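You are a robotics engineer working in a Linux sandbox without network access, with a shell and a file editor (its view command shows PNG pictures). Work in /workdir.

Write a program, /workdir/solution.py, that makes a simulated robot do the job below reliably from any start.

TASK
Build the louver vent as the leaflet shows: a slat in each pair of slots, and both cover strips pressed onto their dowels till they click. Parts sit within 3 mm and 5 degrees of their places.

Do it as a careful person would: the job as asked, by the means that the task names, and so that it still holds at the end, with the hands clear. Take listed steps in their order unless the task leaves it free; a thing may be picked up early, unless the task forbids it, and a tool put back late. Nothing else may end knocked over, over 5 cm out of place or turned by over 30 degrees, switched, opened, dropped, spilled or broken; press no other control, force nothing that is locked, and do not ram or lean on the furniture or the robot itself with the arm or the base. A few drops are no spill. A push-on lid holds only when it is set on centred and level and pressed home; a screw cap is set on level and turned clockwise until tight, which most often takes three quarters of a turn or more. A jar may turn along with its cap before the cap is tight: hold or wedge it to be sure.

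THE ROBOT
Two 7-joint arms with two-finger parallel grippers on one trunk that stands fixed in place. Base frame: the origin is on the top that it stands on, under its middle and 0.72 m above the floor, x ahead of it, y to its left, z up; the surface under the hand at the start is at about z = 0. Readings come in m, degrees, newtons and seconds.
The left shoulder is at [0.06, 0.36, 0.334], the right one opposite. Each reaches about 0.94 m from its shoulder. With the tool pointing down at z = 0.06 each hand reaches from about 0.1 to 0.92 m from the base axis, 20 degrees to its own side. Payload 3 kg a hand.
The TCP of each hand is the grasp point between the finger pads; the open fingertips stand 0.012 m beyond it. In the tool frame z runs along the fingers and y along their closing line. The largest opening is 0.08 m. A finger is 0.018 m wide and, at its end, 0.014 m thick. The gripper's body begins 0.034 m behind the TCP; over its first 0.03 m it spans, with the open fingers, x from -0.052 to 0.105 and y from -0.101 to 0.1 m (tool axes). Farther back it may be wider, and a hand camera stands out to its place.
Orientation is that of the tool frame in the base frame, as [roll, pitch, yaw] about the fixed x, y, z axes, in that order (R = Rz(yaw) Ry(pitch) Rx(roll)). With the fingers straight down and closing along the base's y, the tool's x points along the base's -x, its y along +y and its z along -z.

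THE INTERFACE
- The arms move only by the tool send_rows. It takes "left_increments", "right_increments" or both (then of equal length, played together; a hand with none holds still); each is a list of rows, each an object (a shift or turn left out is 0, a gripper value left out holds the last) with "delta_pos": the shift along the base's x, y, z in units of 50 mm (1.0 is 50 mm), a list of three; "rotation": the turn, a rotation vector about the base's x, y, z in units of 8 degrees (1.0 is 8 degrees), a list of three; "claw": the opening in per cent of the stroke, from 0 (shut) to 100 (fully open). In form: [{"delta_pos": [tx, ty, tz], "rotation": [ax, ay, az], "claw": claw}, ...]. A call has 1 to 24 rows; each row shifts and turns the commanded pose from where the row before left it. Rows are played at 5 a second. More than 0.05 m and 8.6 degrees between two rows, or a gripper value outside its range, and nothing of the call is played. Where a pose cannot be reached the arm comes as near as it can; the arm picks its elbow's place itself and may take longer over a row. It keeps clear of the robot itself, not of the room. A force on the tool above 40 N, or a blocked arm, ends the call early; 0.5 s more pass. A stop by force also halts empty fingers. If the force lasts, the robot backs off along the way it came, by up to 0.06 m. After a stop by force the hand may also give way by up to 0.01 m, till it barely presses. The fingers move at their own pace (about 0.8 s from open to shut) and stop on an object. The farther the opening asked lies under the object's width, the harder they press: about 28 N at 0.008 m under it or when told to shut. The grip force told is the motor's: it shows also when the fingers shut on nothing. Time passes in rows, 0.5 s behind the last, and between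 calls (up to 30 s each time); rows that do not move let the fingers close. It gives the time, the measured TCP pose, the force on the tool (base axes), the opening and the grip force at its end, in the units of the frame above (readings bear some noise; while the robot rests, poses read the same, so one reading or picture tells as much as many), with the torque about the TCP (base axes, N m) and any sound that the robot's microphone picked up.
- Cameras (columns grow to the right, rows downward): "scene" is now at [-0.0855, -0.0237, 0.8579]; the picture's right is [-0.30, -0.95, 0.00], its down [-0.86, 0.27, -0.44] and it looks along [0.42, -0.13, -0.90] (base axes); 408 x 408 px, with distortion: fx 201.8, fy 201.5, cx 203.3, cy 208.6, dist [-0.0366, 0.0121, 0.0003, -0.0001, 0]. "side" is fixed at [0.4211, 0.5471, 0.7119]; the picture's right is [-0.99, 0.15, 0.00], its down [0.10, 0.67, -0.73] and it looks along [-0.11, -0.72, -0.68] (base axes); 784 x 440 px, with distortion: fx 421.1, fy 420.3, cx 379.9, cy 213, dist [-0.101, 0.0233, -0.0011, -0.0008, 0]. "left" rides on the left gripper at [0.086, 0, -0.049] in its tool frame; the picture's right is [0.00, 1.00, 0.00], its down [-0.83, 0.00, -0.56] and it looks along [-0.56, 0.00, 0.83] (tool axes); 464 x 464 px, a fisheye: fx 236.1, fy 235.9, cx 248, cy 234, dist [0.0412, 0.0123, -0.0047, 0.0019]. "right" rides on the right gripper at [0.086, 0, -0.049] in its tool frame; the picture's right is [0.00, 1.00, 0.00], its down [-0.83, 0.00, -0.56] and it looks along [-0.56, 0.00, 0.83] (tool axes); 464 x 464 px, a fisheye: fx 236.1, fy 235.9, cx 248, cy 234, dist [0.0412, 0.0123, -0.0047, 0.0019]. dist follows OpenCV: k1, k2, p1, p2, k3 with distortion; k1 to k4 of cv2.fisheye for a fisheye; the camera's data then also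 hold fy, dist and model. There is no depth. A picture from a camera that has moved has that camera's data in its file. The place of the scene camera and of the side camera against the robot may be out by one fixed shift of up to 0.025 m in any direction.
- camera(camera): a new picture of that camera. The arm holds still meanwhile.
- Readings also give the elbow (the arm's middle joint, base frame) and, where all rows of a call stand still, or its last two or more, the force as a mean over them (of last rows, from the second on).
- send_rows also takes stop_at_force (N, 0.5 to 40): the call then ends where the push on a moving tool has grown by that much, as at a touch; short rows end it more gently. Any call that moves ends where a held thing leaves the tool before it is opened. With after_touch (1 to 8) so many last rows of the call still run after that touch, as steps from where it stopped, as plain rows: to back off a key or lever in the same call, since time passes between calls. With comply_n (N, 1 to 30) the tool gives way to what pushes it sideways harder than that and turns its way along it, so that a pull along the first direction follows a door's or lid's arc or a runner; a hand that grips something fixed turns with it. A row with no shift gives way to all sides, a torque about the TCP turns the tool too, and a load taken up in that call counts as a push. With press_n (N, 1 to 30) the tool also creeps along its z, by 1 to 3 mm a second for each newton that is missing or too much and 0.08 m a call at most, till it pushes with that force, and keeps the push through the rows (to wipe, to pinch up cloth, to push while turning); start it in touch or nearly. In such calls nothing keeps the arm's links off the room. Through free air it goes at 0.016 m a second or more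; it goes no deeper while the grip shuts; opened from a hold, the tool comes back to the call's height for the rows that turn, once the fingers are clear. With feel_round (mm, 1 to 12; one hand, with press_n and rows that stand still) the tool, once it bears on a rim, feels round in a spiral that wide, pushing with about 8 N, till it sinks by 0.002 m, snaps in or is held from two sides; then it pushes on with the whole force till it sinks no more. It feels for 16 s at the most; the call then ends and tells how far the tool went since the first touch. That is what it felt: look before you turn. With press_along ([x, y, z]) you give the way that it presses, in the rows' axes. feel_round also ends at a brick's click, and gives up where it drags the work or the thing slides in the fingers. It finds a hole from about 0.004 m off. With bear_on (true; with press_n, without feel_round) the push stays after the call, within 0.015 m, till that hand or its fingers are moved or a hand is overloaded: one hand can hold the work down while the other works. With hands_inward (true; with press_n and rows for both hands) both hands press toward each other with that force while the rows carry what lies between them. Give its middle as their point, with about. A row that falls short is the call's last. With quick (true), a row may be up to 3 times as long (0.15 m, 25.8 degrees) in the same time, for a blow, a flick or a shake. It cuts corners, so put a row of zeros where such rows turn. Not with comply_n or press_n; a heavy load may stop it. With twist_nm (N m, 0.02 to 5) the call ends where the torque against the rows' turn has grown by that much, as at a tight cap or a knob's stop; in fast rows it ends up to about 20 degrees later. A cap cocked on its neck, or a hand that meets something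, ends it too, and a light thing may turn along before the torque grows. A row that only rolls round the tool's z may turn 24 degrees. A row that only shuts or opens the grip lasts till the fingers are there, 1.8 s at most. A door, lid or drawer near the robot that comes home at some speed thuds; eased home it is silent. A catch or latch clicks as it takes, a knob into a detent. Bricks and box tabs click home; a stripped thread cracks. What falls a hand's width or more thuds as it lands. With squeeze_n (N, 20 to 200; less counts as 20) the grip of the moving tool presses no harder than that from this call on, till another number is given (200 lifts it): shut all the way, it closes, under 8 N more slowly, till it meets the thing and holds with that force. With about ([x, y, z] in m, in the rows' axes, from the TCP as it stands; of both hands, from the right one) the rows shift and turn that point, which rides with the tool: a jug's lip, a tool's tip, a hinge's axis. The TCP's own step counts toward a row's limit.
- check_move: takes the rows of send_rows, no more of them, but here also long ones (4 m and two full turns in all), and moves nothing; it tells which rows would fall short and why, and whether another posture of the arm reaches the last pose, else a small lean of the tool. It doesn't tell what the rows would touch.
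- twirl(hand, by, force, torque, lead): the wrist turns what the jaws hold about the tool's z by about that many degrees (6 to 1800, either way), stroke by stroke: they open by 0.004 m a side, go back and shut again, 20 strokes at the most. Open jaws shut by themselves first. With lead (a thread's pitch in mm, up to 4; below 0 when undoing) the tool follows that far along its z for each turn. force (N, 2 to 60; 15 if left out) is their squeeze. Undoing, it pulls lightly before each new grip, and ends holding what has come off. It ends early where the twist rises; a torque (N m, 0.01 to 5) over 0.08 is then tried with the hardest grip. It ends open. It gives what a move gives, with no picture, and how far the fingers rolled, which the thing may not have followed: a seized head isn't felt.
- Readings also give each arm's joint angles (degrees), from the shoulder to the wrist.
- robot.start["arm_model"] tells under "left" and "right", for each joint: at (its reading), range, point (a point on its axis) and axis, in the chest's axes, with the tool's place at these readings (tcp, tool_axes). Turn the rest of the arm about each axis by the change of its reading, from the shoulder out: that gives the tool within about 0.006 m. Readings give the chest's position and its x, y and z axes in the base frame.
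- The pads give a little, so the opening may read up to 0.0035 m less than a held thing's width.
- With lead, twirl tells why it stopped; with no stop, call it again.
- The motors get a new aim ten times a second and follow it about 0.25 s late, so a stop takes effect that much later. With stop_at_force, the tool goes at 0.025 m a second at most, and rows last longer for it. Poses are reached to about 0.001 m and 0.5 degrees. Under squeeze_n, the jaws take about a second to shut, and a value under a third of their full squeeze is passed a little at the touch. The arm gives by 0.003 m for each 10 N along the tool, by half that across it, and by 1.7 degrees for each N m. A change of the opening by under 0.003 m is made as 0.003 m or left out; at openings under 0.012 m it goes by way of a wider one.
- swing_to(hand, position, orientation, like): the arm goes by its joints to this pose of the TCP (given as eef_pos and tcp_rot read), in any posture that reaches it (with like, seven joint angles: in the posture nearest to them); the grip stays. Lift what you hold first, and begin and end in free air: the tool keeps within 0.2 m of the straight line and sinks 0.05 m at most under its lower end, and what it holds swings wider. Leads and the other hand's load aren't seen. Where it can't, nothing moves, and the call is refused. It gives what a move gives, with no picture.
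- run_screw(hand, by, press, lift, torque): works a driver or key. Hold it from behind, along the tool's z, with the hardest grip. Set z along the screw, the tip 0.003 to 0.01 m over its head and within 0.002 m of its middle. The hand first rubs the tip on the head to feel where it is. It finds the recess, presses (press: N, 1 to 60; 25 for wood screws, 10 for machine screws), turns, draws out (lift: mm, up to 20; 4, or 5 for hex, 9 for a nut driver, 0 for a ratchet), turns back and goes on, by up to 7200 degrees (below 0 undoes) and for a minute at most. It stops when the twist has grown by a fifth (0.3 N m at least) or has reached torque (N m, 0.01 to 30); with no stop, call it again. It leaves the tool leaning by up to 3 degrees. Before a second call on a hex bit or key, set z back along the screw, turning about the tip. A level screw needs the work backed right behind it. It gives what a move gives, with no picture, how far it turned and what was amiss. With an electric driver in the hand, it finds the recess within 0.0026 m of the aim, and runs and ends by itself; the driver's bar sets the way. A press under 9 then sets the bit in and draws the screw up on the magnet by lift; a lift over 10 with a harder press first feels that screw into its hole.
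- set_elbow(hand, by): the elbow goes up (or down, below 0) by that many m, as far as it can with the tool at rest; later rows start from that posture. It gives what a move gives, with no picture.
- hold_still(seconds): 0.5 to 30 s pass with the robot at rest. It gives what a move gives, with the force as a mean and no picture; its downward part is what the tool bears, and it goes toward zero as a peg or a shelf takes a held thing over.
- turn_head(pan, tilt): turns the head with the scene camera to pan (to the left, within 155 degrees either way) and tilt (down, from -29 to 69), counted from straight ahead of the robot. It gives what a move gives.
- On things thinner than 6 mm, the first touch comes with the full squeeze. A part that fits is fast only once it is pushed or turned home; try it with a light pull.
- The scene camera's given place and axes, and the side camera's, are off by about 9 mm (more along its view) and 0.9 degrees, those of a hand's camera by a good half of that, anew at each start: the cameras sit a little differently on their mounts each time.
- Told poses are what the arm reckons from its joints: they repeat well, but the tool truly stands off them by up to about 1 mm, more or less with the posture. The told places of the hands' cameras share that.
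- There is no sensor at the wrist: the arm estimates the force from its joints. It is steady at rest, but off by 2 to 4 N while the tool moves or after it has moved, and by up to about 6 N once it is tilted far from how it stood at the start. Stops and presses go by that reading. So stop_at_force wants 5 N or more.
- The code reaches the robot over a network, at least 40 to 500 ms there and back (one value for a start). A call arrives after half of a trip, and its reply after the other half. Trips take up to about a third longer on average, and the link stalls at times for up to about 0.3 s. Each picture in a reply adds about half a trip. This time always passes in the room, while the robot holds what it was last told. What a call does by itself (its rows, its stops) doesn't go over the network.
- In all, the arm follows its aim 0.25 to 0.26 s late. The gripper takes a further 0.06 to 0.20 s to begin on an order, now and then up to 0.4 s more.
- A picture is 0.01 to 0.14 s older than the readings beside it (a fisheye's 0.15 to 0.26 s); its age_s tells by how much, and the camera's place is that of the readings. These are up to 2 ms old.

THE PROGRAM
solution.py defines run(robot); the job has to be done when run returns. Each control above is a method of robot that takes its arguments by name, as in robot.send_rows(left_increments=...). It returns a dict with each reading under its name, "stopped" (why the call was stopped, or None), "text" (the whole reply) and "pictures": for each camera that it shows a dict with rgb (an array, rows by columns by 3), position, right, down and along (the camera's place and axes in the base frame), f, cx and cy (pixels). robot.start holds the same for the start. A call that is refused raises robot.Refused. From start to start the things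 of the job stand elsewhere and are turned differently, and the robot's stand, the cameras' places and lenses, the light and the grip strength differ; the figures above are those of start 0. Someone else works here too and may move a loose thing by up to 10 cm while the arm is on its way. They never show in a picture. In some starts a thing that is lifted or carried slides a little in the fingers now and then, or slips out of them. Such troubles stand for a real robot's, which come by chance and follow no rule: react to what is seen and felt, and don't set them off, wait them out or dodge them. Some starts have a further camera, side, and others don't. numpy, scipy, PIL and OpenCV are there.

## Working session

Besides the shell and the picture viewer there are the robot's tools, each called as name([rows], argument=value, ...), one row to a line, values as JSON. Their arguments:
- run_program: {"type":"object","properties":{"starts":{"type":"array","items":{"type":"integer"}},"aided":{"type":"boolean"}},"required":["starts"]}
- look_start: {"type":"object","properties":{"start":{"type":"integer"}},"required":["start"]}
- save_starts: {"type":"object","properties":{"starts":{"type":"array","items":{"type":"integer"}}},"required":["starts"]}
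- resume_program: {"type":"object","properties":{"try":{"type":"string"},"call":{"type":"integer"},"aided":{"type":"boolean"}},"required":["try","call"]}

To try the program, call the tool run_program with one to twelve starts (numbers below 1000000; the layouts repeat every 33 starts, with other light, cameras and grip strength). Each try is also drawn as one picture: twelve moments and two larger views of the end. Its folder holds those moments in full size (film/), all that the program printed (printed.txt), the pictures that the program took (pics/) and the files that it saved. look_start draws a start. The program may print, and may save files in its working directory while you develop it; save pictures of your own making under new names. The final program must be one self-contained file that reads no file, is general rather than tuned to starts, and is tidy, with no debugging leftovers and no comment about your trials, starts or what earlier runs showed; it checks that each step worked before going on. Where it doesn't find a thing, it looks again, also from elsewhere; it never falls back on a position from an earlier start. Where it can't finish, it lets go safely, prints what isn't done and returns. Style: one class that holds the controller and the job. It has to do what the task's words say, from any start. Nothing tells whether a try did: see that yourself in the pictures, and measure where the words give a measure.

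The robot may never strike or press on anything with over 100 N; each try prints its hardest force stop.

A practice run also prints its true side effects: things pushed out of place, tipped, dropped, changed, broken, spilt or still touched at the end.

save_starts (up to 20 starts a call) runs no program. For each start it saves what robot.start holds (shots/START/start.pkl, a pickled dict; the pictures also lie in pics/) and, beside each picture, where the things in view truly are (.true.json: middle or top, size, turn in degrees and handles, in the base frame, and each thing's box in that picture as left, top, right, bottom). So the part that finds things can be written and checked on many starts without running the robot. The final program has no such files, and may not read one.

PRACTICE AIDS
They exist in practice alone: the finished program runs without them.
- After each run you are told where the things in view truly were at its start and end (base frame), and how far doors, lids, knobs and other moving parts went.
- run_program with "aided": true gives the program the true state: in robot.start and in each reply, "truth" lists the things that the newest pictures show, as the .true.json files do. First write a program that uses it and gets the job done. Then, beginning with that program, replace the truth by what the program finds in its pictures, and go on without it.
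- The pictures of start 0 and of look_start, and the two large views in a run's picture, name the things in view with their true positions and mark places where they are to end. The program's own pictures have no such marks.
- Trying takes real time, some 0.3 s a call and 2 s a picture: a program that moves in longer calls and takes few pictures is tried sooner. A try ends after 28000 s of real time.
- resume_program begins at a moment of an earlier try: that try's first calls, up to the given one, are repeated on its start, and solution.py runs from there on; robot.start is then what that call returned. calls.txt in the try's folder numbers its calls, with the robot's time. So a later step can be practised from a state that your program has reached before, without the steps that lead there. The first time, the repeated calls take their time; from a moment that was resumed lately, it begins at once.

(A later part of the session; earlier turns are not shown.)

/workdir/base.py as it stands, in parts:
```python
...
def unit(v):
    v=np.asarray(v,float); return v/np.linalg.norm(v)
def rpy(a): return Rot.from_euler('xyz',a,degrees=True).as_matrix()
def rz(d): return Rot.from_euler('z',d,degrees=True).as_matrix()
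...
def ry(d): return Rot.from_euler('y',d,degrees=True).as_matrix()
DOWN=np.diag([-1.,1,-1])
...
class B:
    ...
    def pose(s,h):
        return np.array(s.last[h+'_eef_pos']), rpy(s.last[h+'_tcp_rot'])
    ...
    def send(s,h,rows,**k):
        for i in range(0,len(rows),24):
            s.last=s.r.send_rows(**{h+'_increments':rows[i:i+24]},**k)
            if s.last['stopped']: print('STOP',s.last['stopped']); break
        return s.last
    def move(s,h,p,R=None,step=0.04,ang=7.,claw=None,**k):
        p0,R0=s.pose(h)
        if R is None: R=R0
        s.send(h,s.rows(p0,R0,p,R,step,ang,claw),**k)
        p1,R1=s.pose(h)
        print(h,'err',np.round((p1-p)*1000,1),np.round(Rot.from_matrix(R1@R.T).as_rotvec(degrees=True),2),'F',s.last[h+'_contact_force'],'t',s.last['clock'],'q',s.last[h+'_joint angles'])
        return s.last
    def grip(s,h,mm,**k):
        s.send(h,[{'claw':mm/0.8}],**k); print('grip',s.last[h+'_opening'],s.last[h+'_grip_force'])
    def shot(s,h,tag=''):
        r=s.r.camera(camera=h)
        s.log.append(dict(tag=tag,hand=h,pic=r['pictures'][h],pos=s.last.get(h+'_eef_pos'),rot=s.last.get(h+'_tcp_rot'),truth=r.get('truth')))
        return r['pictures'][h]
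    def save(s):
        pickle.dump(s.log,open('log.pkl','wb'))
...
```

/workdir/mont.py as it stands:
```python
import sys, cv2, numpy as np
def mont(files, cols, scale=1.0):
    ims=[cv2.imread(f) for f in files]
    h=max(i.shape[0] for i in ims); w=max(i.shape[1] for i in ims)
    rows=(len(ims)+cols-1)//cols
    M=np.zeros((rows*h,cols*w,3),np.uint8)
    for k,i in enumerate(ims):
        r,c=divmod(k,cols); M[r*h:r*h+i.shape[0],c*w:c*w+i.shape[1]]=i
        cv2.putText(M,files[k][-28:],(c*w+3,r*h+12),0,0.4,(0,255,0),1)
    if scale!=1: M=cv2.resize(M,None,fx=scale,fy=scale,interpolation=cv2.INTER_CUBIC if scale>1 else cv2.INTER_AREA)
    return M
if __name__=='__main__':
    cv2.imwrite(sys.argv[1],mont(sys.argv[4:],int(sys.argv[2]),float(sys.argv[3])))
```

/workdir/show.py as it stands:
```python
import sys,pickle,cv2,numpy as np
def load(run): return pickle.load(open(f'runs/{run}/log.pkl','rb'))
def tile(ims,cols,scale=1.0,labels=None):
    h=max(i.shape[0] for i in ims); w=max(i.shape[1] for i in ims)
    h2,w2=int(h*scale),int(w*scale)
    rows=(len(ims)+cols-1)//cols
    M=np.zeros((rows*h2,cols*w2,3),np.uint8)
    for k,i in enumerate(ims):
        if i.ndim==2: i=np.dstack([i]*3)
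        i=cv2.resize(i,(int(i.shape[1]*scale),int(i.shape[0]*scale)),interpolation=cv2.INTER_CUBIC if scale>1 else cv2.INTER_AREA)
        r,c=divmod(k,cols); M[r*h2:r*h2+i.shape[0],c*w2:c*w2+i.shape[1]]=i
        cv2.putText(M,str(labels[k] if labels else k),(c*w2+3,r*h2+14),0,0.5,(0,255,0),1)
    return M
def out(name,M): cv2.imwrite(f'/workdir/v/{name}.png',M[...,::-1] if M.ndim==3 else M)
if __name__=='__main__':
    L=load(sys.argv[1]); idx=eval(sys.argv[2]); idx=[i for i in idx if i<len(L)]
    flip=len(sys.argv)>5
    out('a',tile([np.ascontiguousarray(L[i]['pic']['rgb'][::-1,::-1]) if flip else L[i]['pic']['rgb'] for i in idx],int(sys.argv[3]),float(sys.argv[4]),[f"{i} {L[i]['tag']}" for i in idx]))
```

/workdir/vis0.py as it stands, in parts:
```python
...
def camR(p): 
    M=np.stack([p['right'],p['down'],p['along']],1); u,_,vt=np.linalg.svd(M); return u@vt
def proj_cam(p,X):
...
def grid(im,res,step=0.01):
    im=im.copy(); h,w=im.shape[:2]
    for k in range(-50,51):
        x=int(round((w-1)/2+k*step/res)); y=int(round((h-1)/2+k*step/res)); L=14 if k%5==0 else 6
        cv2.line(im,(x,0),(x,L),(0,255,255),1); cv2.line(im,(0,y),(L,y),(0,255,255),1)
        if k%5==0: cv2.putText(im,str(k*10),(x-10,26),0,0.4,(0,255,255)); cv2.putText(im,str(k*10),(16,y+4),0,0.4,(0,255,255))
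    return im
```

run_program(starts=[0], aided=true)

```text
start 0: the program ran to its end; ended at 130 s after 120 calls; force stops 0; side effects: none; picture: runs/004_start0/film.png
truly, at the start (base frame, m): louver slat middle [0.409, 0.246, 0.031], turned -88.0 degrees; louver slat middle [0.41, 0.206, 0.031], turned -88.0 degrees; louver slat middle [0.412, 0.166, 0.031], turned -88.0 degrees; louver slat middle [0.413, 0.126, 0.031], turned -88.0 degrees; louver slat middle [0.345, -0.39, 0.031], turned -124.0 degrees; louver slat middle [0.322, -0.423, 0.031], turned -124.0 degrees; louver slat middle [0.3, -0.456, 0.031], turned -124.0 degrees; louver slat middle [0.278, -0.489, 0.031], turned -124.0 degrees; louver slat middle [0.256, -0.523, 0.031], turned -124.0 degrees; cover strip middle [0.215, -0.083, 0.006], turned -92.0 degrees; cover strip middle [0.276, -0.134, 0.006], turned -89.0 degrees; leaflet middle [0.702, -0.117, 0.133], turned -93.0 degrees; slat stand middle [0.3, -0.456, 0.012], turned -34.0 degrees; louver frame middle [0.445, -0.13, 0.023], turned -90.0 degrees; slat stand middle [0.411, 0.186, 0.012], turned 2.0 degrees
truly, at the end (base frame, m): louver slat middle [0.409, 0.246, 0.031], turned -88.0 degrees; louver slat middle [0.41, 0.206, 0.031], turned -88.0 degrees; louver slat middle [0.412, 0.166, 0.031], turned -88.0 degrees; louver slat middle [0.413, 0.126, 0.031], turned -88.0 degrees; louver slat middle [0.345, -0.39, 0.031], turned -124.0 degrees; louver slat middle [0.322, -0.423, 0.031], turned -124.0 degrees; louver slat middle [0.3, -0.456, 0.031], turned -124.0 degrees; louver slat middle [0.278, -0.489, 0.031], turned -124.0 degrees; louver slat middle [0.256, -0.523, 0.031], turned -124.0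 degrees; cover strip middle [0.215, -0.083, 0.006], turned -92.0 degrees; cover strip middle [0.276, -0.134, 0.006], turned -89.0 degrees; slat stand middle [0.411, 0.186, 0.012], turned 2.0 degrees; slat stand middle [0.3, -0.456, 0.012], turned -34.0 degrees; folding rule middle [0.73, -0.6, 0.017], turned -80.0 degrees; spring clamp middle [0.751, 0.336, 0.012], turned -98.0 degrees; louver frame middle [0.445, -0.13, 0.023], turned -90.0 degrees
0.  -0.3] F [-1.0, -0.5, 1.4] t 54.3 q [30.5, 22.6, 14.3, 122.8, -30.1, 61.7, 65.9]
right err [ 0.2  0.2 -0.5] [ 0.12 -0.29  0.4 ] F [-2.1, 1.7, 2.7] t 57.8 q [8.9, 5.8, 21.2, 147.6, -4.6, 26.7, -6.2]
right err [0.1 0.3 0.4] [-0.08  0.06 -0.1 ] F [-1.8, 2.1, 0.4] t 62.1 q [15.6, 5.5, 14.8, 147.3, -3.1, 27.5, 73.1]
right err [-0.2  0.9  0.6] [-0.3  0.2 -0. ] F [-2.1, 0.8, -0.3] t 67.9 q [6.0, 5.9, 24.2, 147.2, -5.5, 27.8, -55.1]
right err [ 0.1 -1.  -0.3] [ 0.18 -0.3  -0.18] F [-2.1, 2.7, 0.7] t 72.6 q [10.9, 18.8, 14.5, 124.6, 6.9, 59.7, 21.0]
right err [-0.4  0.3 -0.5] [-0.27  0.2   0.13] F [-1.2, 1.7, 1.1] t 74.9 q [15.4, 26.7, 16.0, 118.2, 6.3, 58.1, 26.8]
right err [0.4 0.9 0.2] [-0.09  0.1   0.04] F [-0.8, 0.5, 2.4] t 78.4 q [7.7, 19.6, 11.8, 128.6, 5.0, 56.0, 15.9]
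right err [-0.1 -0.3  0. ] [0.1 0.1 0.3] F [-2.9, 2.1, 0.3] t 83.0 q [-11.4, -16.4, -8.6, 149.5, -3.2, 46.9, -17.7]
left err [0.3 0.9 0.4] [-0.  -0.   0.1] F [-0.3, -0.6, 0.4] t 86.4 q [43.5, 28.5, 7.0, 107.1, -4.7, 44.7, 53.1]
left err [ 0.3 -0.5  0.2] [0.1 0.  0.1] F [0.3, -0.9, 0.6] t 89.2 q [47.6, 42.0, 6.5, 94.0, -6.3, 44.5, 57.0]
left err [-0.2 -1.3 -0.7] [-0.  -0.   0.1] F [0.0, -0.2, -0.5] t 92.6 q [40.3, 29.2, 6.1, 117.3, -5.4, 33.7, 50.2]
left err [ 0.   0.9 -0.2] [0.2 0.  0.1] F [0.9, 0.9, -0.3] t 94.9 q [46.0, 30.4, 7.0, 113.1, -6.1, 37.0, 57.1]
left err [0.5 0.4 0.2] [-0.   0.2 -0. ] F [-0.9, -0.1, 0.2] t 97.8 q [59.3, 57.3, 0.8, 60.5, -15.1, 88.9, 63.7]
left err [ 0.2 -0.1 -0.1] [-0.2  0.1 -0.2] F [-0.9, -0.1, -0.6] t 100.3 q [56.0, 42.2, 0.1, 87.9, -16.7, 76.0, 63.7]
left err [-0.7 -0.3  0.5] [0.2 0.  0.1] F [1.5, -0.4, -0.7] t 104.0 q [2.2, 29.4, 44.8, 134.3, 30.1, 4.6, 9.9]
left err [0.2 0.3 0. ] [ 0.22  0.05 -0.1 ] F [0.2, -1.9, -1.1] t 107.5 q [57.1, 28.3, -5.5, 110.9, 3.8, 41.1, 89.3]
left err [ 0.3 -0.1  0. ] [-0.08  0.06  0.1 ] F [-0.2, -1.7, 1.0] t 111.8 q [42.9, 28.5, 9.3, 110.9, -6.6, 41.1, 16.2]
left err [0.3 0.  0.1] [ 0.1 -0.1 -0.1] F [0.4, -1.1, 0.4] t 115.3 q [34.4, 29.6, 18.4, 110.7, -13.7, 41.8, -29.4]
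left err [0.5 0.1 0.2] [ 0.  -0.2  0.2] F [-0.2, 0.5, -1.1] t 120.0 q [37.8, 41.2, 8.7, 87.3, 12.4, 70.1, 39.4]
left err [-0.7 -0.3 -0.2] [-0.09  0.3  -0.06] F [-0.5, -0.7, -1.1] t 122.3 q [34.3, 37.4, 8.1, 98.6, 12.9, 64.1, 33.7]
left err [ 0.1  0.  -0.2] [ 0.09 -0.1  -0.14] F [-0.8, 0.0, -1.2] t 124.8 q [41.4, 52.7, 9.5, 71.8, 11.2, 73.2, 43.4]
left err [0.2 0.  0. ] [ 0.1 -0.  -0.1] F [-0.4, -1.4, 0.3] t 129.4 q [22.0, -18.0, -6.4, 151.1, -2.8, 46.8, 17.8]
```

```bash
cd /workdir; sed -n 3,42p runs/004_start0/printed.txt | cut -c1-100; python3 - <<'E'
from vis0 import *
L=load('004_start0')
for e in L[::3]:
    p=e['pic']; R=rpy(e['rot']); print(e['hand'],np.round(R.T@(p['position']-e['pos'])*1000,1),np.round(R.T@p['along'],4),np.round(R.T@p['right'],4),p['age_s'])
E
```

```text
right err [ 0.3 -0.1  0.2] [ 0.  -0.1 -0. ] F [-1.5, 2.8, 2.2] t 5.7 q [-3.2, 11.4, 22.7, 152.3, -14
[0. 0. 0.] [-0.2 -0.2 -0.6] [179.9, 0.2, 179.9] [-2.7, 2.1, 1.5]
[0. 0. 0.] [-0.2 -0.2 -0.6] [179.9, 0.2, 179.9] [-2.6, 2.1, 1.6]
[0. 0. 0.] [-0.2 -0.2 -0.6] [179.9, 0.2, 179.9] [-2.7, 2.1, 1.6]
[0.3 0.  0. ] [-0.2 -0.2 -0.6] [179.9, 0.2, 179.9] [-2.7, 2.1, 1.5]
[0.6 0.  0. ] [ 0.3 -0.2 -0.8] [179.9, 0.2, 179.9] [-1.9, 1.8, 1.4]
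[0.9 0.  0. ] [ 0.3 -0.1 -0.7] [179.9, 0.2, 179.9] [-1.9, 1.7, 1.3]
[1.2 0.  0. ] [ 1.3 -0.4 -0.7] [179.9, 0.2, 179.9] [-2.1, 1.3, 0.6]
[1.5 0.  0. ] [ 1.1 -0.2 -0.6] [179.9, 0.2, 179.9] [-3.1, 1.2, 1.3]
[1.2 0.  0. ] [ 1.1 -0.3 -0.6] [179.9, 0.2, 179.9] [-3.1, 1.1, 1.3]
[0.9 0.  0. ] [ 1.1 -0.2 -0.6] [179.9, 0.2, 179.9] [-3.1, 1.2, 1.2]
[0.6 0.  0. ] [ 1.1 -0.3 -0.6] [179.9, 0.2, 179.9] [-3.2, 1.2, 1.2]
[0.3 0.  0. ] [-0.2  0.2 -0.7] [179.9, 0.2, 179.9] [-0.6, 1.5, 0.6]
[-0.  0.  0.] [-0.1  0.2 -0.6] [179.9, 0.2, 179.9] [-0.6, 1.6, 0.6]
[-0.3  0.   0. ] [-0.1  0.2 -0.6] [179.9, 0.2, 179.9] [-0.7, 1.6, 0.6]
[-0.3  0.3  0. ] [-0.1  0.2 -0.6] [179.9, 0.2, 179.9] [-0.7, 1.6, 0.6]
[-0.3  0.6  0. ] [-0.1  0.2 -0.6] [179.9, 0.2, 179.9] [-0.6, 1.6, 0.6]
[-0.3  0.9  0. ] [-0.1  0.2 -0.6] [179.9, 0.2, 179.9] [-0.7, 1.6, 0.6]
[-0.3  1.2  0. ] [-0.2  1.1 -0.8] [179.9, 0.2, 179.9] [-0.6, 3.0, 1.3]
[-0.3  1.5  0. ] [-0.3  1.  -0.9] [179.9, 0.2, 179.9] [-0.6, 3.0, 1.3]
[-0.3  1.2  0. ] [-0.3  1.1 -0.9] [179.9, 0.2, 179.9] [-0.6, 3.1, 1.3]
[-0.3  0.9  0. ] [-0.3  1.1 -0.9] [179.9, 0.2, 179.9] [-0.7, 3.1, 1.2]
[-0.3  0.6  0. ] [-0.6  0.1 -0.8] [179.9, 0.2, 179.9] [-1.0, 2.9, 1.1]
[-0.3  0.3  0. ] [-0.6  0.1 -0.8] [179.9, 0.2, 179.9] [-1.0, 2.9, 1.1]
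[-0.3 -0.   0. ] [-0.6  0.1 -0.8] [179.9, 0.2, 179.9] [-1.0, 2.9, 1.1]
[-0.3 -0.3  0. ] [-0.6  0.1 -0.8] [179.9, 0.2, 179.9] [-1.0, 2.9, 1.2]
[-0.3 -0.3  0.3] [-1.  -0.9  0. ] [179.9, 0.2, 179.9] [-0.1, 3.7, 0.7]
[-0.3 -0.3  0.6] [-1.  -1.  -0.1] [179.9, 0.2, 179.9] [-0.2, 3.6, 0.7]
[-0.3 -0.3  0.9] [-1. -1.  0.] [179.9, 0.2, 179.9] [-0.2, 3.7, 0.7]
[-0.3 -0.3  1.2] [-1. -1.  0.] [179.9, 0.2, 179.9] [-0.2, 3.7, 0.7]
[-0.3 -0.3  0.9] [-1. -1.  0.] [179.9, 0.2, 179.9] [-0.2, 3.7, 0.7]
[-0.3 -0.3  0.6] [-1. -1.  0.] [179.9, 0.2, 179.9] [-0.1, 3.6, 0.8]
[-0.3 -0.3  0.3] [-1. -1.  0.] [179.9, 0.2, 179.9] [-0.2, 3.7, 0.8]
[-0.3 -0.3 -0. ] [-1. -1.  0.] [179.9, 0.2, 179.9] [-0.1, 3.7, 0.7]
[ 4.7 -0.3 -0. ] [ 4.8 -0.8 -0.2] [179.9, 0.2, 179.9] [0.5, 1.9, 1.0]
[ 4.7 -0.3 -0. ] [ 4.6 -0.8 -0.2] [179.9, 0.2, 179.9] [0.6, 2.0, 1.0]
[-0.3 -0.3 -0. ] [-0.1 -0.6 -0.5] [179.9, 0.2, 179.9] [1.0, 0.2, 0.4]
[-0.3 -0.3 -0. ] [-0.3 -0.6 -0.7] [179.9, 0.2, 179.9] [1.3, 0.5, 0.8]
right err [-0.6  0.3  0.9] [-0.  -0.1 -0.1] F [-0.3, 1.8, 0.4] t 38.1 q [-0.5, 5.8, 29.2, 143.4, -5.
right err [ 0.1  0.3 -0.1] [-0.   0.5  0.1] F [-1.1, 1.2, 3.4] t 40.6 q [-3.0, 12.7, 23.2, 147.4, -1
right [ 86.6  -0.7 -48. ] [-0.5617  0.0009  0.8273] [ 1.e-03  1.e+00 -5.e-04] 0.247
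right [ 86.9  -0.2 -47.7] [-0.5629  0.0011  0.8265] [ 1.3e-03  1.0e+00 -4.0e-04] 0.25
right [ 86.6   0.1 -47.9] [-5.626e-01  7.000e-04  8.267e-01] [ 0.0011  1.0001 -0.    ] 0.249
right [ 86.5   0.8 -47.3] [-5.630e-01  1.000e-04  8.265e-01] [1.2e-03 1.0e+00 8.0e-04] 0.234
right [ 86.   -0.4 -47.3] [-5.620e-01  2.000e-04  8.271e-01] [ 4.e-04  1.e+00 -0.e+00] 0.236
left [ 86.7   0.6 -48.8] [-5.624e-01 -1.000e-04  8.269e-01] [-1.e-04  1.e+00 -0.e+00] 0.253
left [ 86.7   0.5 -48.7] [-5.619e-01  4.000e-04  8.272e-01] [-4.e-04  1.e+00 -8.e-04] 0.244
left [ 87.    0.2 -48.9] [-0.5619  0.0014  0.8272] [ 1.2e-03  1.0e+00 -8.0e-04] 0.226
left [ 86.5   0.4 -49.1] [-5.621e-01 -2.000e-04  8.270e-01] [-1.e-04  1.e+00  3.e-04] 0.22
```

```bash
cd /workdir; cat > fit0.py <<'E'
from vis0 import *
from scipy.ndimage import map_coordinates
from scipy.optimize import least_squares
import sys
L=load(sys.argv[1]); USE=sys.argv[2]
names=['H','OU','OV','IU','IV','SV','pitch','s0','sm','ang']
g0=np.array([0.035,0.177,0.105,0.142,0.070,0.078,0.028,0.1325,0.009,1.0])
def seg(a,b,n,nrm,kind,lab):
    a=np.array(a,float);b=np.array(b,float); t=(np.arange(n)+.5)/n
    return [(a+(b-a)*x,unit(b-a),np.array(nrm,float),kind,lab) for x in t]
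def model(g):
    H,OU,OV,IU,IV,SV,pitch,s0,sm,ang=g; E=[]
    for s in (1,-1):
        E+=seg([s*OU,-OV+.004,H],[s*OU,OV-.004,H],30,[-s,0,0],0,0)
        E+=seg([-OU+.004,s*OV,H],[OU-.004,s*OV,H],50,[0,-s,0],0,1)
        E+=seg([s*IU,-IV+.004,H],[s*IU,IV-.004,H],25,[s,0,0],0,2)
        E+=seg([s*IU,-IV+.004,0],[s*IU,IV-.004,0],25,[0,0,1],1,3)
        E+=seg([-IU+.004,s*IV,0],[IU-.004,s*IV,0],40,[0,0,1],1,4)
        for k in range(9):
            a=s0-k*pitch; b=a-sm
            E+=seg([b-0.003,s*IV,H],[a-pitch+0.003,s*IV,H],4,[0,s,0],0,5)
            E+=seg([b+0.0015,s*SV,H],[b+0.005,s*SV,H],2,[0,s,0],0,6)
            E+=seg([b,s*(IV+.002),H],[b,s*(SV-.002),H],3,[-1,0,0],0,7)
            E+=seg([a,s*(IV+.002),H],[a,s*(SV-.002),H],3,[1,0,0],0,8)
            E+=seg([b-ang*.004,s*IV,H-.004],[b-ang*.02,s*IV,H-.02],4,[-1,0,1],2,9)
            E+=seg([a-ang*.006,s*IV,H-.006],[a-ang*.025,s*IV,H-.025],4,[1,0,-1],2,10)
    return [np.array(x) for x in zip(*E)]
def campose(e,d):
    p=e['pic']
    if USE=='cam': R=camR(p); c=p['position']
    else:
        T=rpy(e['rot']); a=unit([-0.562,0,0.827]); R=T@np.stack([[0,1,0],np.cross(a,[0,1,0]),a],1); c=e['pos']+T@np.array([0.0866,0,-0.0485])
    return c+R@d[:3], R@Rot.from_rotvec(d[3:]).as_matrix()
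for e in L:
    im=e['pic']['rgb'].astype(np.float32); e['lum']=im.mean(2); e['gr']=100*im[...,1]/(im[...,0]+10)
    e['blk']=cv2.erode((im.max(2)>12).astype(np.uint8),np.ones((7,7)))
hands=['left','right']
# x: geometry(10), per hand: mount(6), frame pose(6)
def unpack(x,h): 
    i=10+12*hands.index(h); return x[i:i+6],x[i+6:i+12]
def fpose(f): return np.array([0.445,-0.13,0])+f[:3], Rot.from_rotvec(f[3:]).as_matrix()@rz(-90)
def pix(x,e,P,extra=None):
    d,f=unpack(x,e['hand']); c,R=campose(e,d); o,F=fpose(f)
    if extra is not None: c=c+extra[:3]; R=Rot.from_rotvec(extra[3:]).as_matrix()@R
    return proj_cam(e['pic'],(P@F.T+o-c)@R)
def match(x,e,rng,extra=None):
    P,T,N,K,lab=model(x[:10]); d,f=unpack(x,e['hand']); c,R=campose(e,d); o,F=fpose(f); cl=(c-o)@F
    uv=pix(x,e,P,extra); t=pix(x,e,P+T*1e-3,extra)-uv; t/=np.linalg.norm(t,axis=1)[:,None]; n=np.stack([-t[:,1],t[:,0]],1)
    n*=np.sign(((pix(x,e,P+N*1e-3,extra)-uv)*n).sum(1))[:,None]
    ok=(uv>6).all(1)&(uv<457).all(1)&(uv[:,1]<295)
    ok&=e['blk'][np.clip(uv[:,1],0,463).astype(int),np.clip(uv[:,0],0,463).astype(int)]>0
    low=P[:,2]<x[0]-1e-3
    top=P+(cl-P)*((x[0]-P[:,2])/(cl[2]-P[:,2]))[:,None]
    ok&=~low|((abs(top[:,0])<x[3]-.003)&(abs(top[:,1])<x[4]-.003))
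    s=np.arange(-rng,rng+.01,.25)
    S=uv[:,None]+s[None,:,None]*n[:,None]
    def prof(im,S): return sum(map_coordinates(im,[S[...,1]+k*t[:,1,None],S[...,0]+k*t[:,0,None]],order=1,mode='nearest') for k in (-1,0,1))/3
    G=np.where((K==1)[:,None],prof(e['gr'],S+.75*n[:,None])-prof(e['gr'],S-.75*n[:,None]),prof(e['lum'],S+.75*n[:,None])-prof(e['lum'],S-.75*n[:,None]))
    j=G.argmax(1); gm=G.max(1); ok&=(gm>8)&(j>1)&(j<len(s)-2)
    W=np.maximum(G-0.6*gm[:,None],0)*(abs(s[None]-s[j][:,None])<1.6); off=(W*s).sum(1)/(W.sum(1)+1e-9)
    return ok,uv+off[:,None]*n,n,lab
x=np.r_[g0,np.zeros(24)]
def resid(x,M):
    P=model(x[:10])[0]; r=[]
    for e,(ok,q,n,lab) in zip(L,M): r.append(((pix(x,e,P[ok])-q[ok])*n[ok]).sum(1))
    return np.r_[np.concatenate(r),(x[:10]-g0)*gw]
for it,rng in enumerate([10,8,6,4,3,2,2]):
    gw=np.ones(10)*(1e6 if it<4 else 1)
    M=[match(x,e,rng) for e in L]
    sol=least_squares(resid,x,args=(M,),loss='soft_l1',f_scale=rng/6,x_scale=1e-3,max_nfev=6); x=sol.x
    print(rng,len(sol.fun),np.median(abs(sol.fun)))
print(dict(zip(names,np.round(x[:10]*1000,2).tolist())))
for h in hands:
    d,f=unpack(x,h); print(h,np.round(d[:3]*1e3,2),np.round(np.degrees(d[3:]),2),np.round(f[:3]*1e3,2),np.round(np.degrees(f[3:]),2))
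# per-view corrections, then geometry again
X=[np.zeros(6) for e in L]
for it in range(3):
    P=model(x[:10])[0]
    M=[match(x,e,2,X[i]) for i,e in enumerate(L)]
    for i,(e,(ok,q,n,lab)) in enumerate(zip(L,M)):
        sol=least_squares(lambda y:np.r_[((pix(x,e,P[ok],y)-q[ok])*n[ok]).sum(1),y*300],X[i],loss='soft_l1',f_scale=.3,x_scale=1e-3); X[i]=sol.x
        if it==2: print(e['hand'],ok.sum(),round(np.median(abs(sol.fun)),3),np.round(sol.x[:3]*1e3,2),np.round(np.degrees(sol.x[3:]),2))
    def r2(g):
        P=model(g)[0]; return np.concatenate([((pix(x,e,P[ok],X[i])-q[ok])*n[ok]).sum(1) for i,(e,(ok,q,n,lab)) in enumerate(zip(L,M))])
    x[:10]=least_squares(r2,x[:10],loss='soft_l1',f_scale=.3,x_scale=1e-3).x
print(dict(zip(names,np.round(x[:10]*1000,2).tolist())))
r=r2(x[:10]); lab=np.concatenate([m[3][m[0]] for m in M])
for k in range(11): print(k,(lab==k).sum(),np.round([np.median(r[lab==k]),np.median(abs(r[lab==k]))],2),end='; ')
for i,e in enumerate(L):
    d,f=unpack(x,e['hand']); c,R=campose(e,d); o,F=fpose(f); c=c+X[i][:3]; R=Rot.from_rotvec(X[i][3:]).as_matrix()@R
    e['c']=(c-o)@F; e['R']=F.T@R
pickle.dump(L,open('cal.pkl','wb'))
E
python3 fit0.py 004_start0 tcp | head -11; python3 fit0.py 004_start0 cam
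```

```text
10 8962 0.7763628662147184
8 8944 0.4187503814633666
6 8864 0.30685329453270593
4 8830 0.2882130324026242
3 8865 0.18943458588813256
2 8990 0.18474485983120686
2 8997 0.18477837373096154
{'H': 35.54, 'OU': 177.05, 'OV': 104.97, 'IU': 141.94, 'IV': 69.95, 'SV': 78.03, 'pitch': 28.0, 's0': 131.98, 'sm': 9.03, 'ang': 1034.72}
left [-0.79  0.44 -4.3 ] [-0.    0.5   0.26] [0.05 0.08 0.29] [ 0.   -0.04 -0.03]
right [-3.17 -1.6   2.  ] [-0.41 -0.12 -0.17] [-0.05  0.05  0.2 ] [-0.04  0.1   0.02]
right 508 0.17 [0.16 0.01 0.27] [ 0.02  0.1  -0.  ]
10 9004 0.549608771970761
8 8965 0.3036323440078229
6 8898 0.26882117959063123
4 8796 0.23566003381030215
3 8873 0.1755200948115356
2 8984 0.17325537071772468
2 8986 0.17303072664894403
{'H': 35.53, 'OU': 177.05, 'OV': 104.97, 'IU': 141.93, 'IV': 69.94, 'SV': 78.01, 'pitch': 27.99, 's0': 131.95, 'sm': 9.02, 'ang': 1033.8}
left [-0.77 -0.03 -4.3 ] [0.08 0.54 0.12] [-0.37  0.83  0.43] [-0.03  0.02  0.12]
right [-3.47 -2.38  1.93] [-0.4  -0.06 -0.06] [-0.76 -0.3  -0.85] [0.06 0.09 0.01]
right 508 0.169 [0.14 0.27 0.06] [-0.01  0.06 -0.02]
right 229 0.127 [-0.18  0.04 -0.17] [-0.06 -0.03  0.02]
right 239 0.123 [-0.15 -0.07 -0.12] [ 0.01 -0.05 -0.01]
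right 225 0.114 [ 0.14  0.05 -0.03] [-0.01  0.04 -0.02]
right 389 0.211 [-0.03  0.27 -0.01] [-0.08 -0.08  0.  ]
right 237 0.164 [-0.04  0.32  0.33] [-0.12 -0.02 -0.01]
right 413 0.155 [ 0.05 -0.16 -0.07] [ 0.04  0.01 -0.02]
right 401 0.14 [-0.03  0.1   0.16] [-0.06  0.01 -0.  ]
right 375 0.133 [-0.02  0.02  0.15] [-0.01  0.02  0.01]
right 394 0.175 [-0.08 -0.26  0.07] [ 0.1  -0.03 -0.01]
right 353 0.13 [ 0.01  0.31 -0.07] [-0.06 -0.02  0.05]
right 304 0.098 [0.2  0.13 0.1 ] [-0.02  0.04 -0.01]
right 245 0.085 [ 0.04  0.28 -0.04] [-0.11  0.01  0.04]
left 547 0.139 [0.04 0.14 0.01] [-0.    0.06 -0.02]
left 281 0.157 [0.01 0.08 0.03] [-0.01 -0.04  0.03]
left 295 0.123 [ 0.05 -0.09  0.07] [ 0.02 -0.02 -0.04]
left 269 0.097 [-0.06  0.26 -0.03] [-0.03  0.01 -0.03]
left 405 0.134 [ 0.04 -0.26 -0.01] [ 0.03 -0.01  0.  ]
left 252 0.131 [0.15 0.14 0.16] [-0.04  0.02 -0.01]
left 437 0.139 [-0.26 -0.29  0.03] [ 0.   -0.04  0.01]
left 419 0.125 [ 0.16 -0.05  0.17] [-0.02  0.07 -0.02]
left 392 0.117 [ 0.01 -0.1  -0.05] [-0.02 -0.02  0.01]
left 402 0.119 [-0.24  0.12 -0.17] [ 0.   -0.04  0.05]
left 383 0.105 [ 0.45  0.46 -0.08] [-0.05  0.04  0.04]
left 302 0.128 [0.03 0.08 0.12] [ 0.03  0.   -0.05]
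left 283 0.108 [0.18 0.45 0.11] [-0.11  0.04  0.03]
{'H': 35.52, 'OU': 177.1, 'OV': 104.96, 'IU': 141.95, 'IV': 69.93, 'SV': 78.0, 'pitch': 28.0, 's0': 131.97, 'sm': 9.04, 'ang': 1032.0}
0 658 [0.03 0.13]; 1 1296 [0.02 0.13]; 2 867 [0.04 0.11]; 3 593 [-0.03  0.11]; 4 776 [0.02 0.14]; 5 1208 [0.05 0.12]; 6 581 [0.03 0.15]; 7 894 [-0.    0.11]; 8 789 [-0.02  0.22]; 9 603 [0.05 0.14]; 10 714 [0.14 0.22]; 
```

```bash
cd /workdir; cat > look1.py <<'E'
from vis0 import *
L=pickle.load(open('cal.pkl','rb'))
def orth(e,o,a,b,w,h,res):
    i,j=np.meshgrid(np.arange(w)-(w-1)/2,np.arange(h)-(h-1)/2)
    P=np.asarray(o)+res*(i[...,None]*np.asarray(a,float)+j[...,None]*np.asarray(b,float))
    uv=proj_cam(e['pic'],(P-e['c'])@e['R']).astype(np.float32)
    return cv2.remap(e['pic']['rgb'],uv[...,0],uv[...,1],cv2.INTER_CUBIC)
if __name__=='__main__':
  res=0.0001
  ims=[]
  for i in (1,4,14,17):
    ims.append(grid(orth(L[i],[0.1,0.07,0.02],[1,0,0],[0,0,-1],700,420,res),res))
  for i in (1,4,12,25):
    ims.append(grid(orth(L[i],[0.12,-0.08,0.0355],[1,0,0],[0,-1,0],700,300,res),res))
  out('a',tile(ims,2))
E
python3 look1.py
```

```text
(no output)
```

View /workdir/v/a.png

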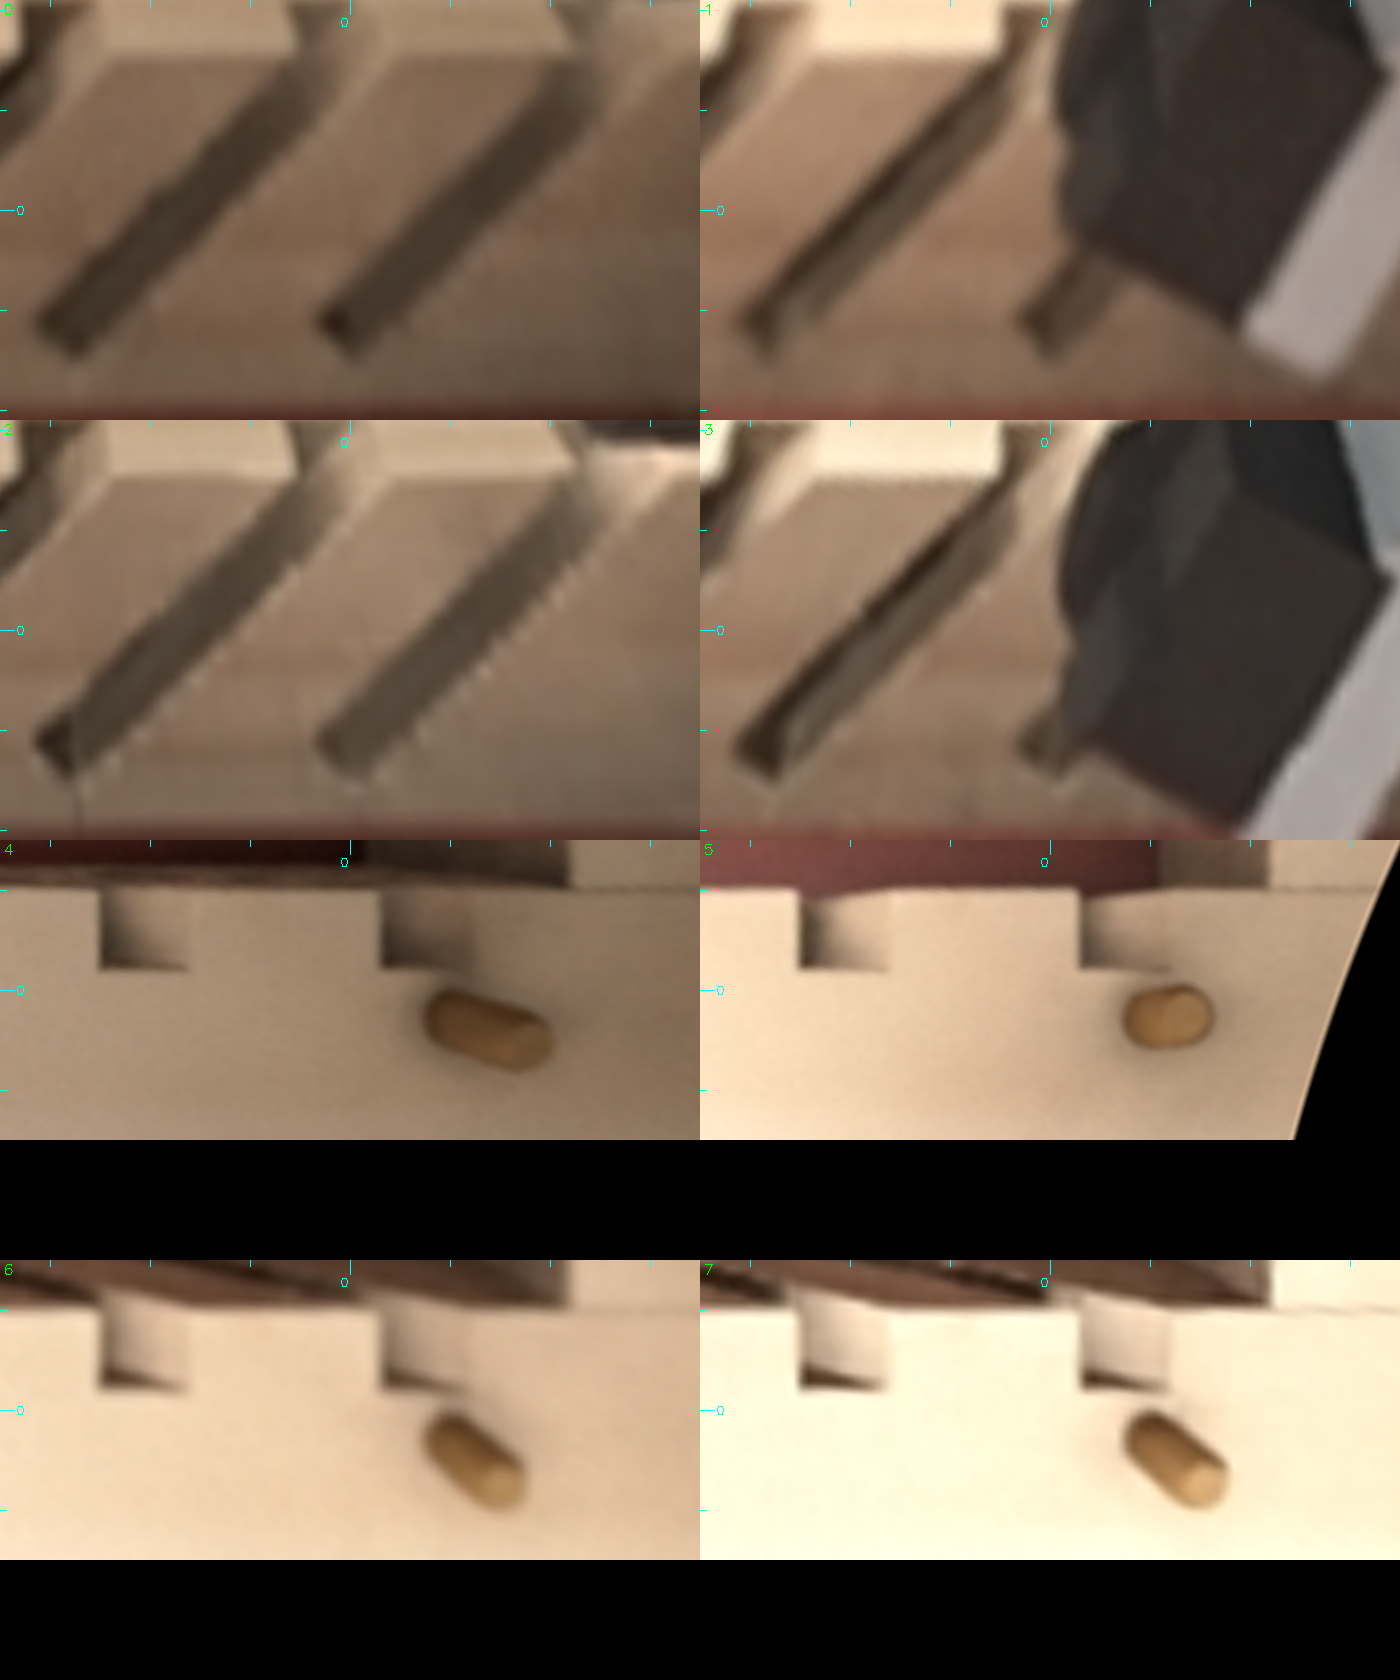

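```bash
cd /workdir; python3 mont.py v/a.png 6 0.55 $(for i in 1 2 3 4 5 7 9 10 12 16 17 20 24 28 30; do echo shots/$i/pics/000_left.png shots/$i/pics/000_right.png; done)
cat base.py > solution.py; cat >> solution.py <<'E'
def run(robot):
    b=B(robot)
    h='left'
    b.move(h,[0.40,0.206,0.15],DOWN)
    R=ry(-25)@DOWN
    b.move(h,[0.35,0.206,0.085],R); b.send(h,[{},{}]); b.shot(h,'end')
    b.move(h,[0.41,0.206,0.085],DOWN,claw=35); b.send(h,[{},{}]); b.shot(h,'top')
    b.move(h,[0.41,0.206,0.050],DOWN); b.send(h,[{},{}]); b.shot(h,'top')
    b.grip(h,0); b.send(h,[{},{}]); b.shot(h,'grip')
    b.move(h,[0.41,0.206,0.15],DOWN); b.send(h,[{},{}]); b.shot(h,'held')
    b.move(h,[0.45,0.10,0.25],rz(0)@DOWN)
    b.move('right',[0.45,-0.25,0.28],rz(90)@DOWN)
    b.move('right',[0.45,-0.03,0.22],rz(90)@ry(-45)@DOWN); b.send(h,[{},{}]); b.shot('right','face')
    b.move(h,[0.45,0.13,0.25],rz(0)@DOWN)
    b.move(h,[0.45,0.15,0.25],rz(-80)@DOWN); b.send(h,[{},{}]); b.shot('right','body')
    print([t for t in b.last['truth'] if t['centre'][2]>0.15])
    b.save()
E
```

```text
(no output)
```

View /workdir/v/a.png

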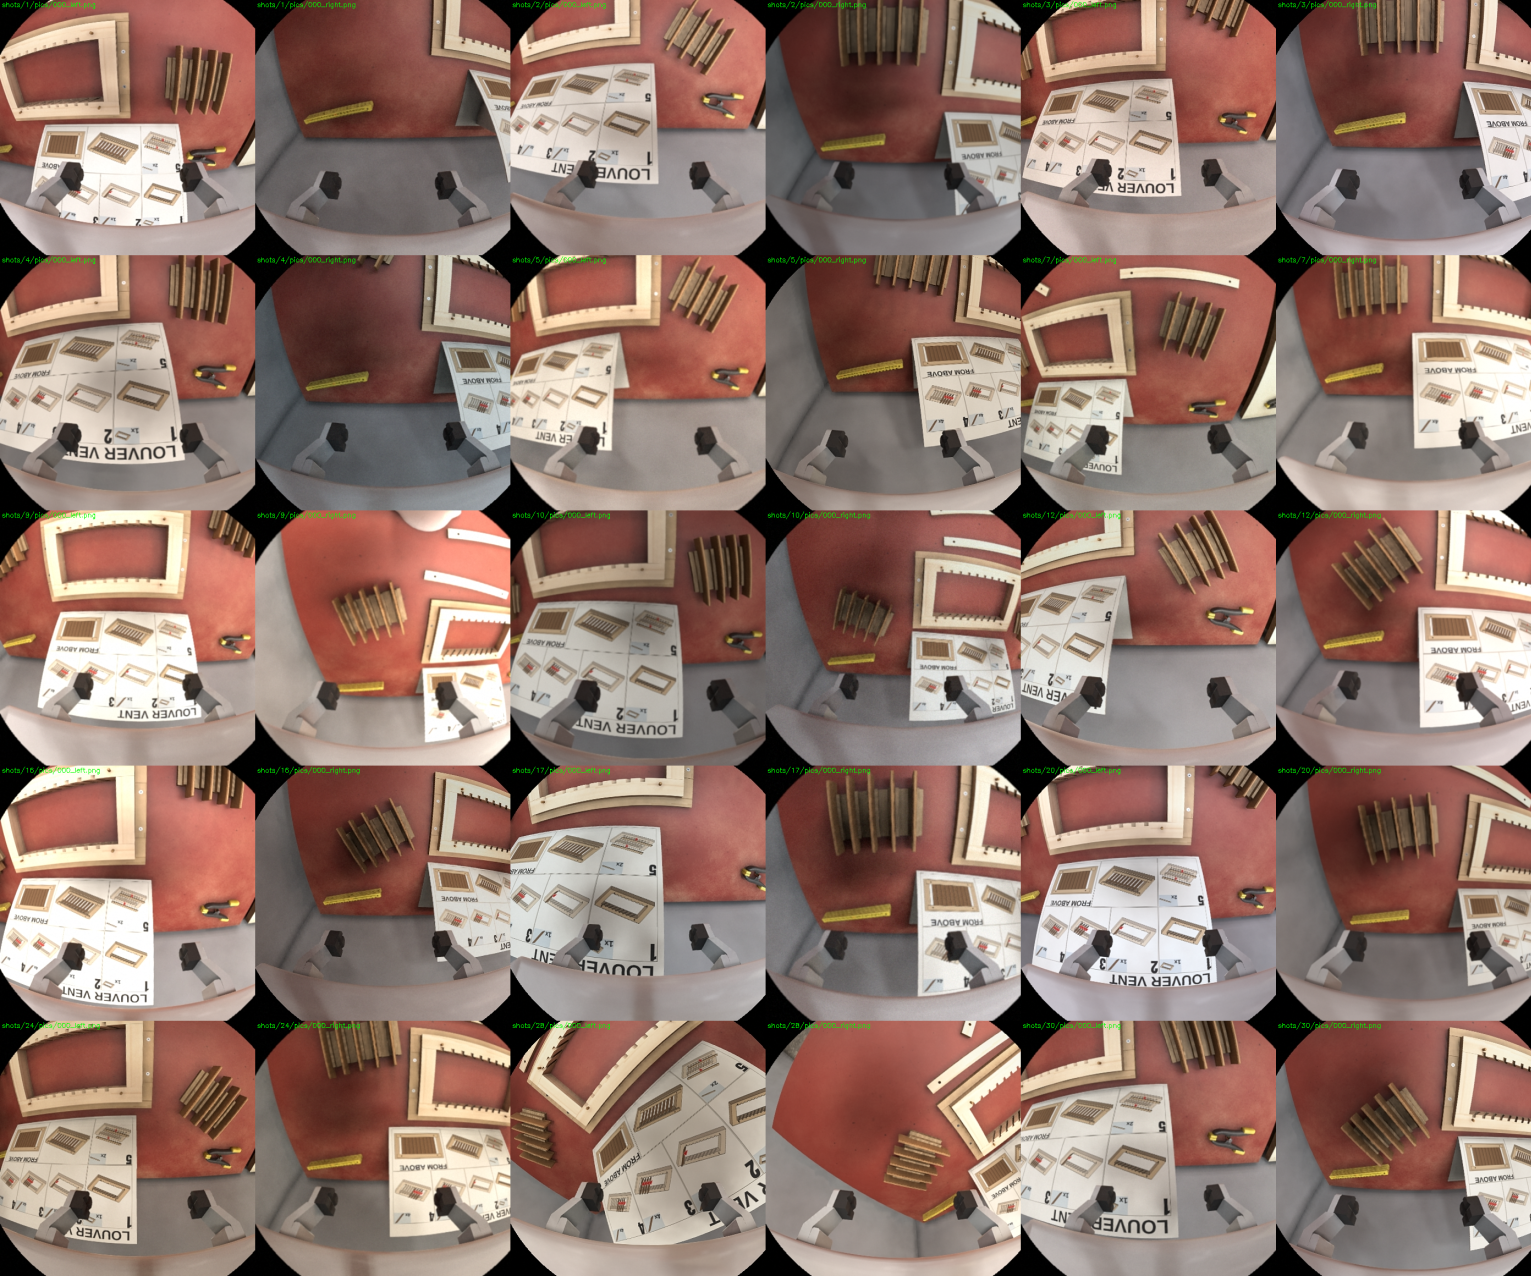

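run_program(starts=[0], aided=true)

```text
start 0: the program ran to its end; ended at 31 s after 25 calls; force stops 0; side effects: lv slat1 is still touched; picture: runs/005_start0/film.png
truly, at the start (base frame, m): louver slat middle [0.409, 0.246, 0.031], turned -88.0 degrees; louver slat middle [0.41, 0.206, 0.031], turned -88.0 degrees; louver slat middle [0.412, 0.166, 0.031], turned -88.0 degrees; louver slat middle [0.413, 0.126, 0.031], turned -88.0 degrees; louver slat middle [0.345, -0.39, 0.031], turned -124.0 degrees; louver slat middle [0.322, -0.423, 0.031], turned -124.0 degrees; louver slat middle [0.3, -0.456, 0.031], turned -124.0 degrees; louver slat middle [0.278, -0.489, 0.031], turned -124.0 degrees; louver slat middle [0.256, -0.523, 0.031], turned -124.0 degrees; cover strip middle [0.215, -0.083, 0.006], turned -92.0 degrees; cover strip middle [0.276, -0.134, 0.006], turned -89.0 degrees; leaflet middle [0.702, -0.117, 0.133], turned -93.0 degrees; slat stand middle [0.3, -0.456, 0.012], turned -34.0 degrees; louver frame middle [0.445, -0.13, 0.023], turned -90.0 degrees; slat stand middle [0.411, 0.186, 0.012], turned 2.0 degrees
truly, at the end (base frame, m): louver slat middle [0.41, 0.246, 0.031], turned -89.0 degrees; louver slat middle [0.451, 0.149, 0.231], turned -170.0 degrees; louver slat middle [0.411, 0.166, 0.031], turned -89.0 degrees; louver slat middle [0.412, 0.126, 0.031], turned -89.0 degrees; louver slat middle [0.345, -0.39, 0.031], turned -124.0 degrees; louver slat middle [0.322, -0.423, 0.031], turned -124.0 degrees; louver slat middle [0.3, -0.456, 0.031], turned -124.0 degrees; louver slat middle [0.278, -0.489, 0.031], turned -124.0 degrees; louver slat middle [0.256, -0.523, 0.031], turned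 -124.0 degrees; cover strip middle [0.215, -0.083, 0.006], turned -92.0 degrees; cover strip middle [0.276, -0.134, 0.006], turned -89.0 degrees; louver frame middle [0.445, -0.13, 0.023], turned -90.0 degrees; slat stand middle [0.411, 0.186, 0.012], turned 1.0 degrees; leaflet middle [0.702, -0.117, 0.133], turned -93.0 degrees; spring clamp middle [0.751, 0.336, 0.012], turned -98.0 degrees
left err [ 0.5 -0.1 -0.8] [-0.2 -0.1  0.1] F [-0.8, -1.0, -0.5] t 2.4 q [26.7, -8.5, -2.5, 161.1, -0.5, 27.3, 24.7]
left err [0.2 0.1 0.9] [ 0.09 -0.2   0.04] F [2.1, -0.5, -0.9] t 6.4 q [-50.0, -38.1, 112.6, 161.3, 123.3, 13.2, -52.4]
left err [ 0.6  0.1 -0.7] [ 0.3  0.3 -0. ] F [-0.1, -0.4, -0.9] t 9.1 q [-72.4, -29.5, 108.1, 153.5, 61.1, 32.3, -18.8]
left err [-0.5 -0.1  0.5] [ 0.2  0.2 -0. ] F [0.4, 0.4, -0.6] t 11.2 q [-82.3, -32.8, 120.2, 151.2, 70.0, 29.9, -25.0]
grip 0.0053 28.0
left err [-0.6  0.3 -0.8] [ 0.  -0.3  0. ] F [0.7, -0.7, 0.2] t 16.2 q [-49.7, -30.6, 81.8, 156.0, 50.4, 40.5, -11.6]
left err [0.4 0.1 0. ] [-0.1  0.3  0.1] F [-0.3, 0.1, -0.5] t 18.9 q [-48.0, -35.9, 78.1, 136.9, 42.0, 59.7, 3.0]
right err [ 0.5  0.9 -0.5] [-0.1 -0.   0.1] F [-2.6, 0.4, 2.2] t 22.1 q [12.6, -20.8, 3.2, 148.9, 1.4, 52.0, -75.3]
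right err [-0.4 -0.5  0. ] [ 0.    0.07 -0.33] F [-1.5, 3.3, 0.7] t 24.2 q [35.6, -0.5, -1.1, 142.5, 78.5, 36.4, -121.3]
left err [-0.2 -0.3 -0.1] [-0.2 -0.2 -0. ] F [1.2, -1.0, -0.7] t 26.3 q [-45.9, -36.0, 74.0, 140.3, 41.6, 58.5, -0.1]
left err [0.3 0.4 0. ] [ 0.13 -0.18 -0.  ] F [0.3, -0.8, 0.4] t 29.4 q [-33.1, -22.9, 61.0, 143.5, 25.7, 50.9, -71.0]
[{'name': 'louver slat', 'centre': [0.451, 0.149, 0.231], 'size': [0.006, 0.155, 0.038], 'yaw': -170.0, 'tilt': 0, 'foot_top_z': [0.212, 0.251]}]
```

```bash
cd /workdir; python3 show.py 005_start0 '[0,1,3,4,5,6]' 3 1.2
```

```text
(no output)
```

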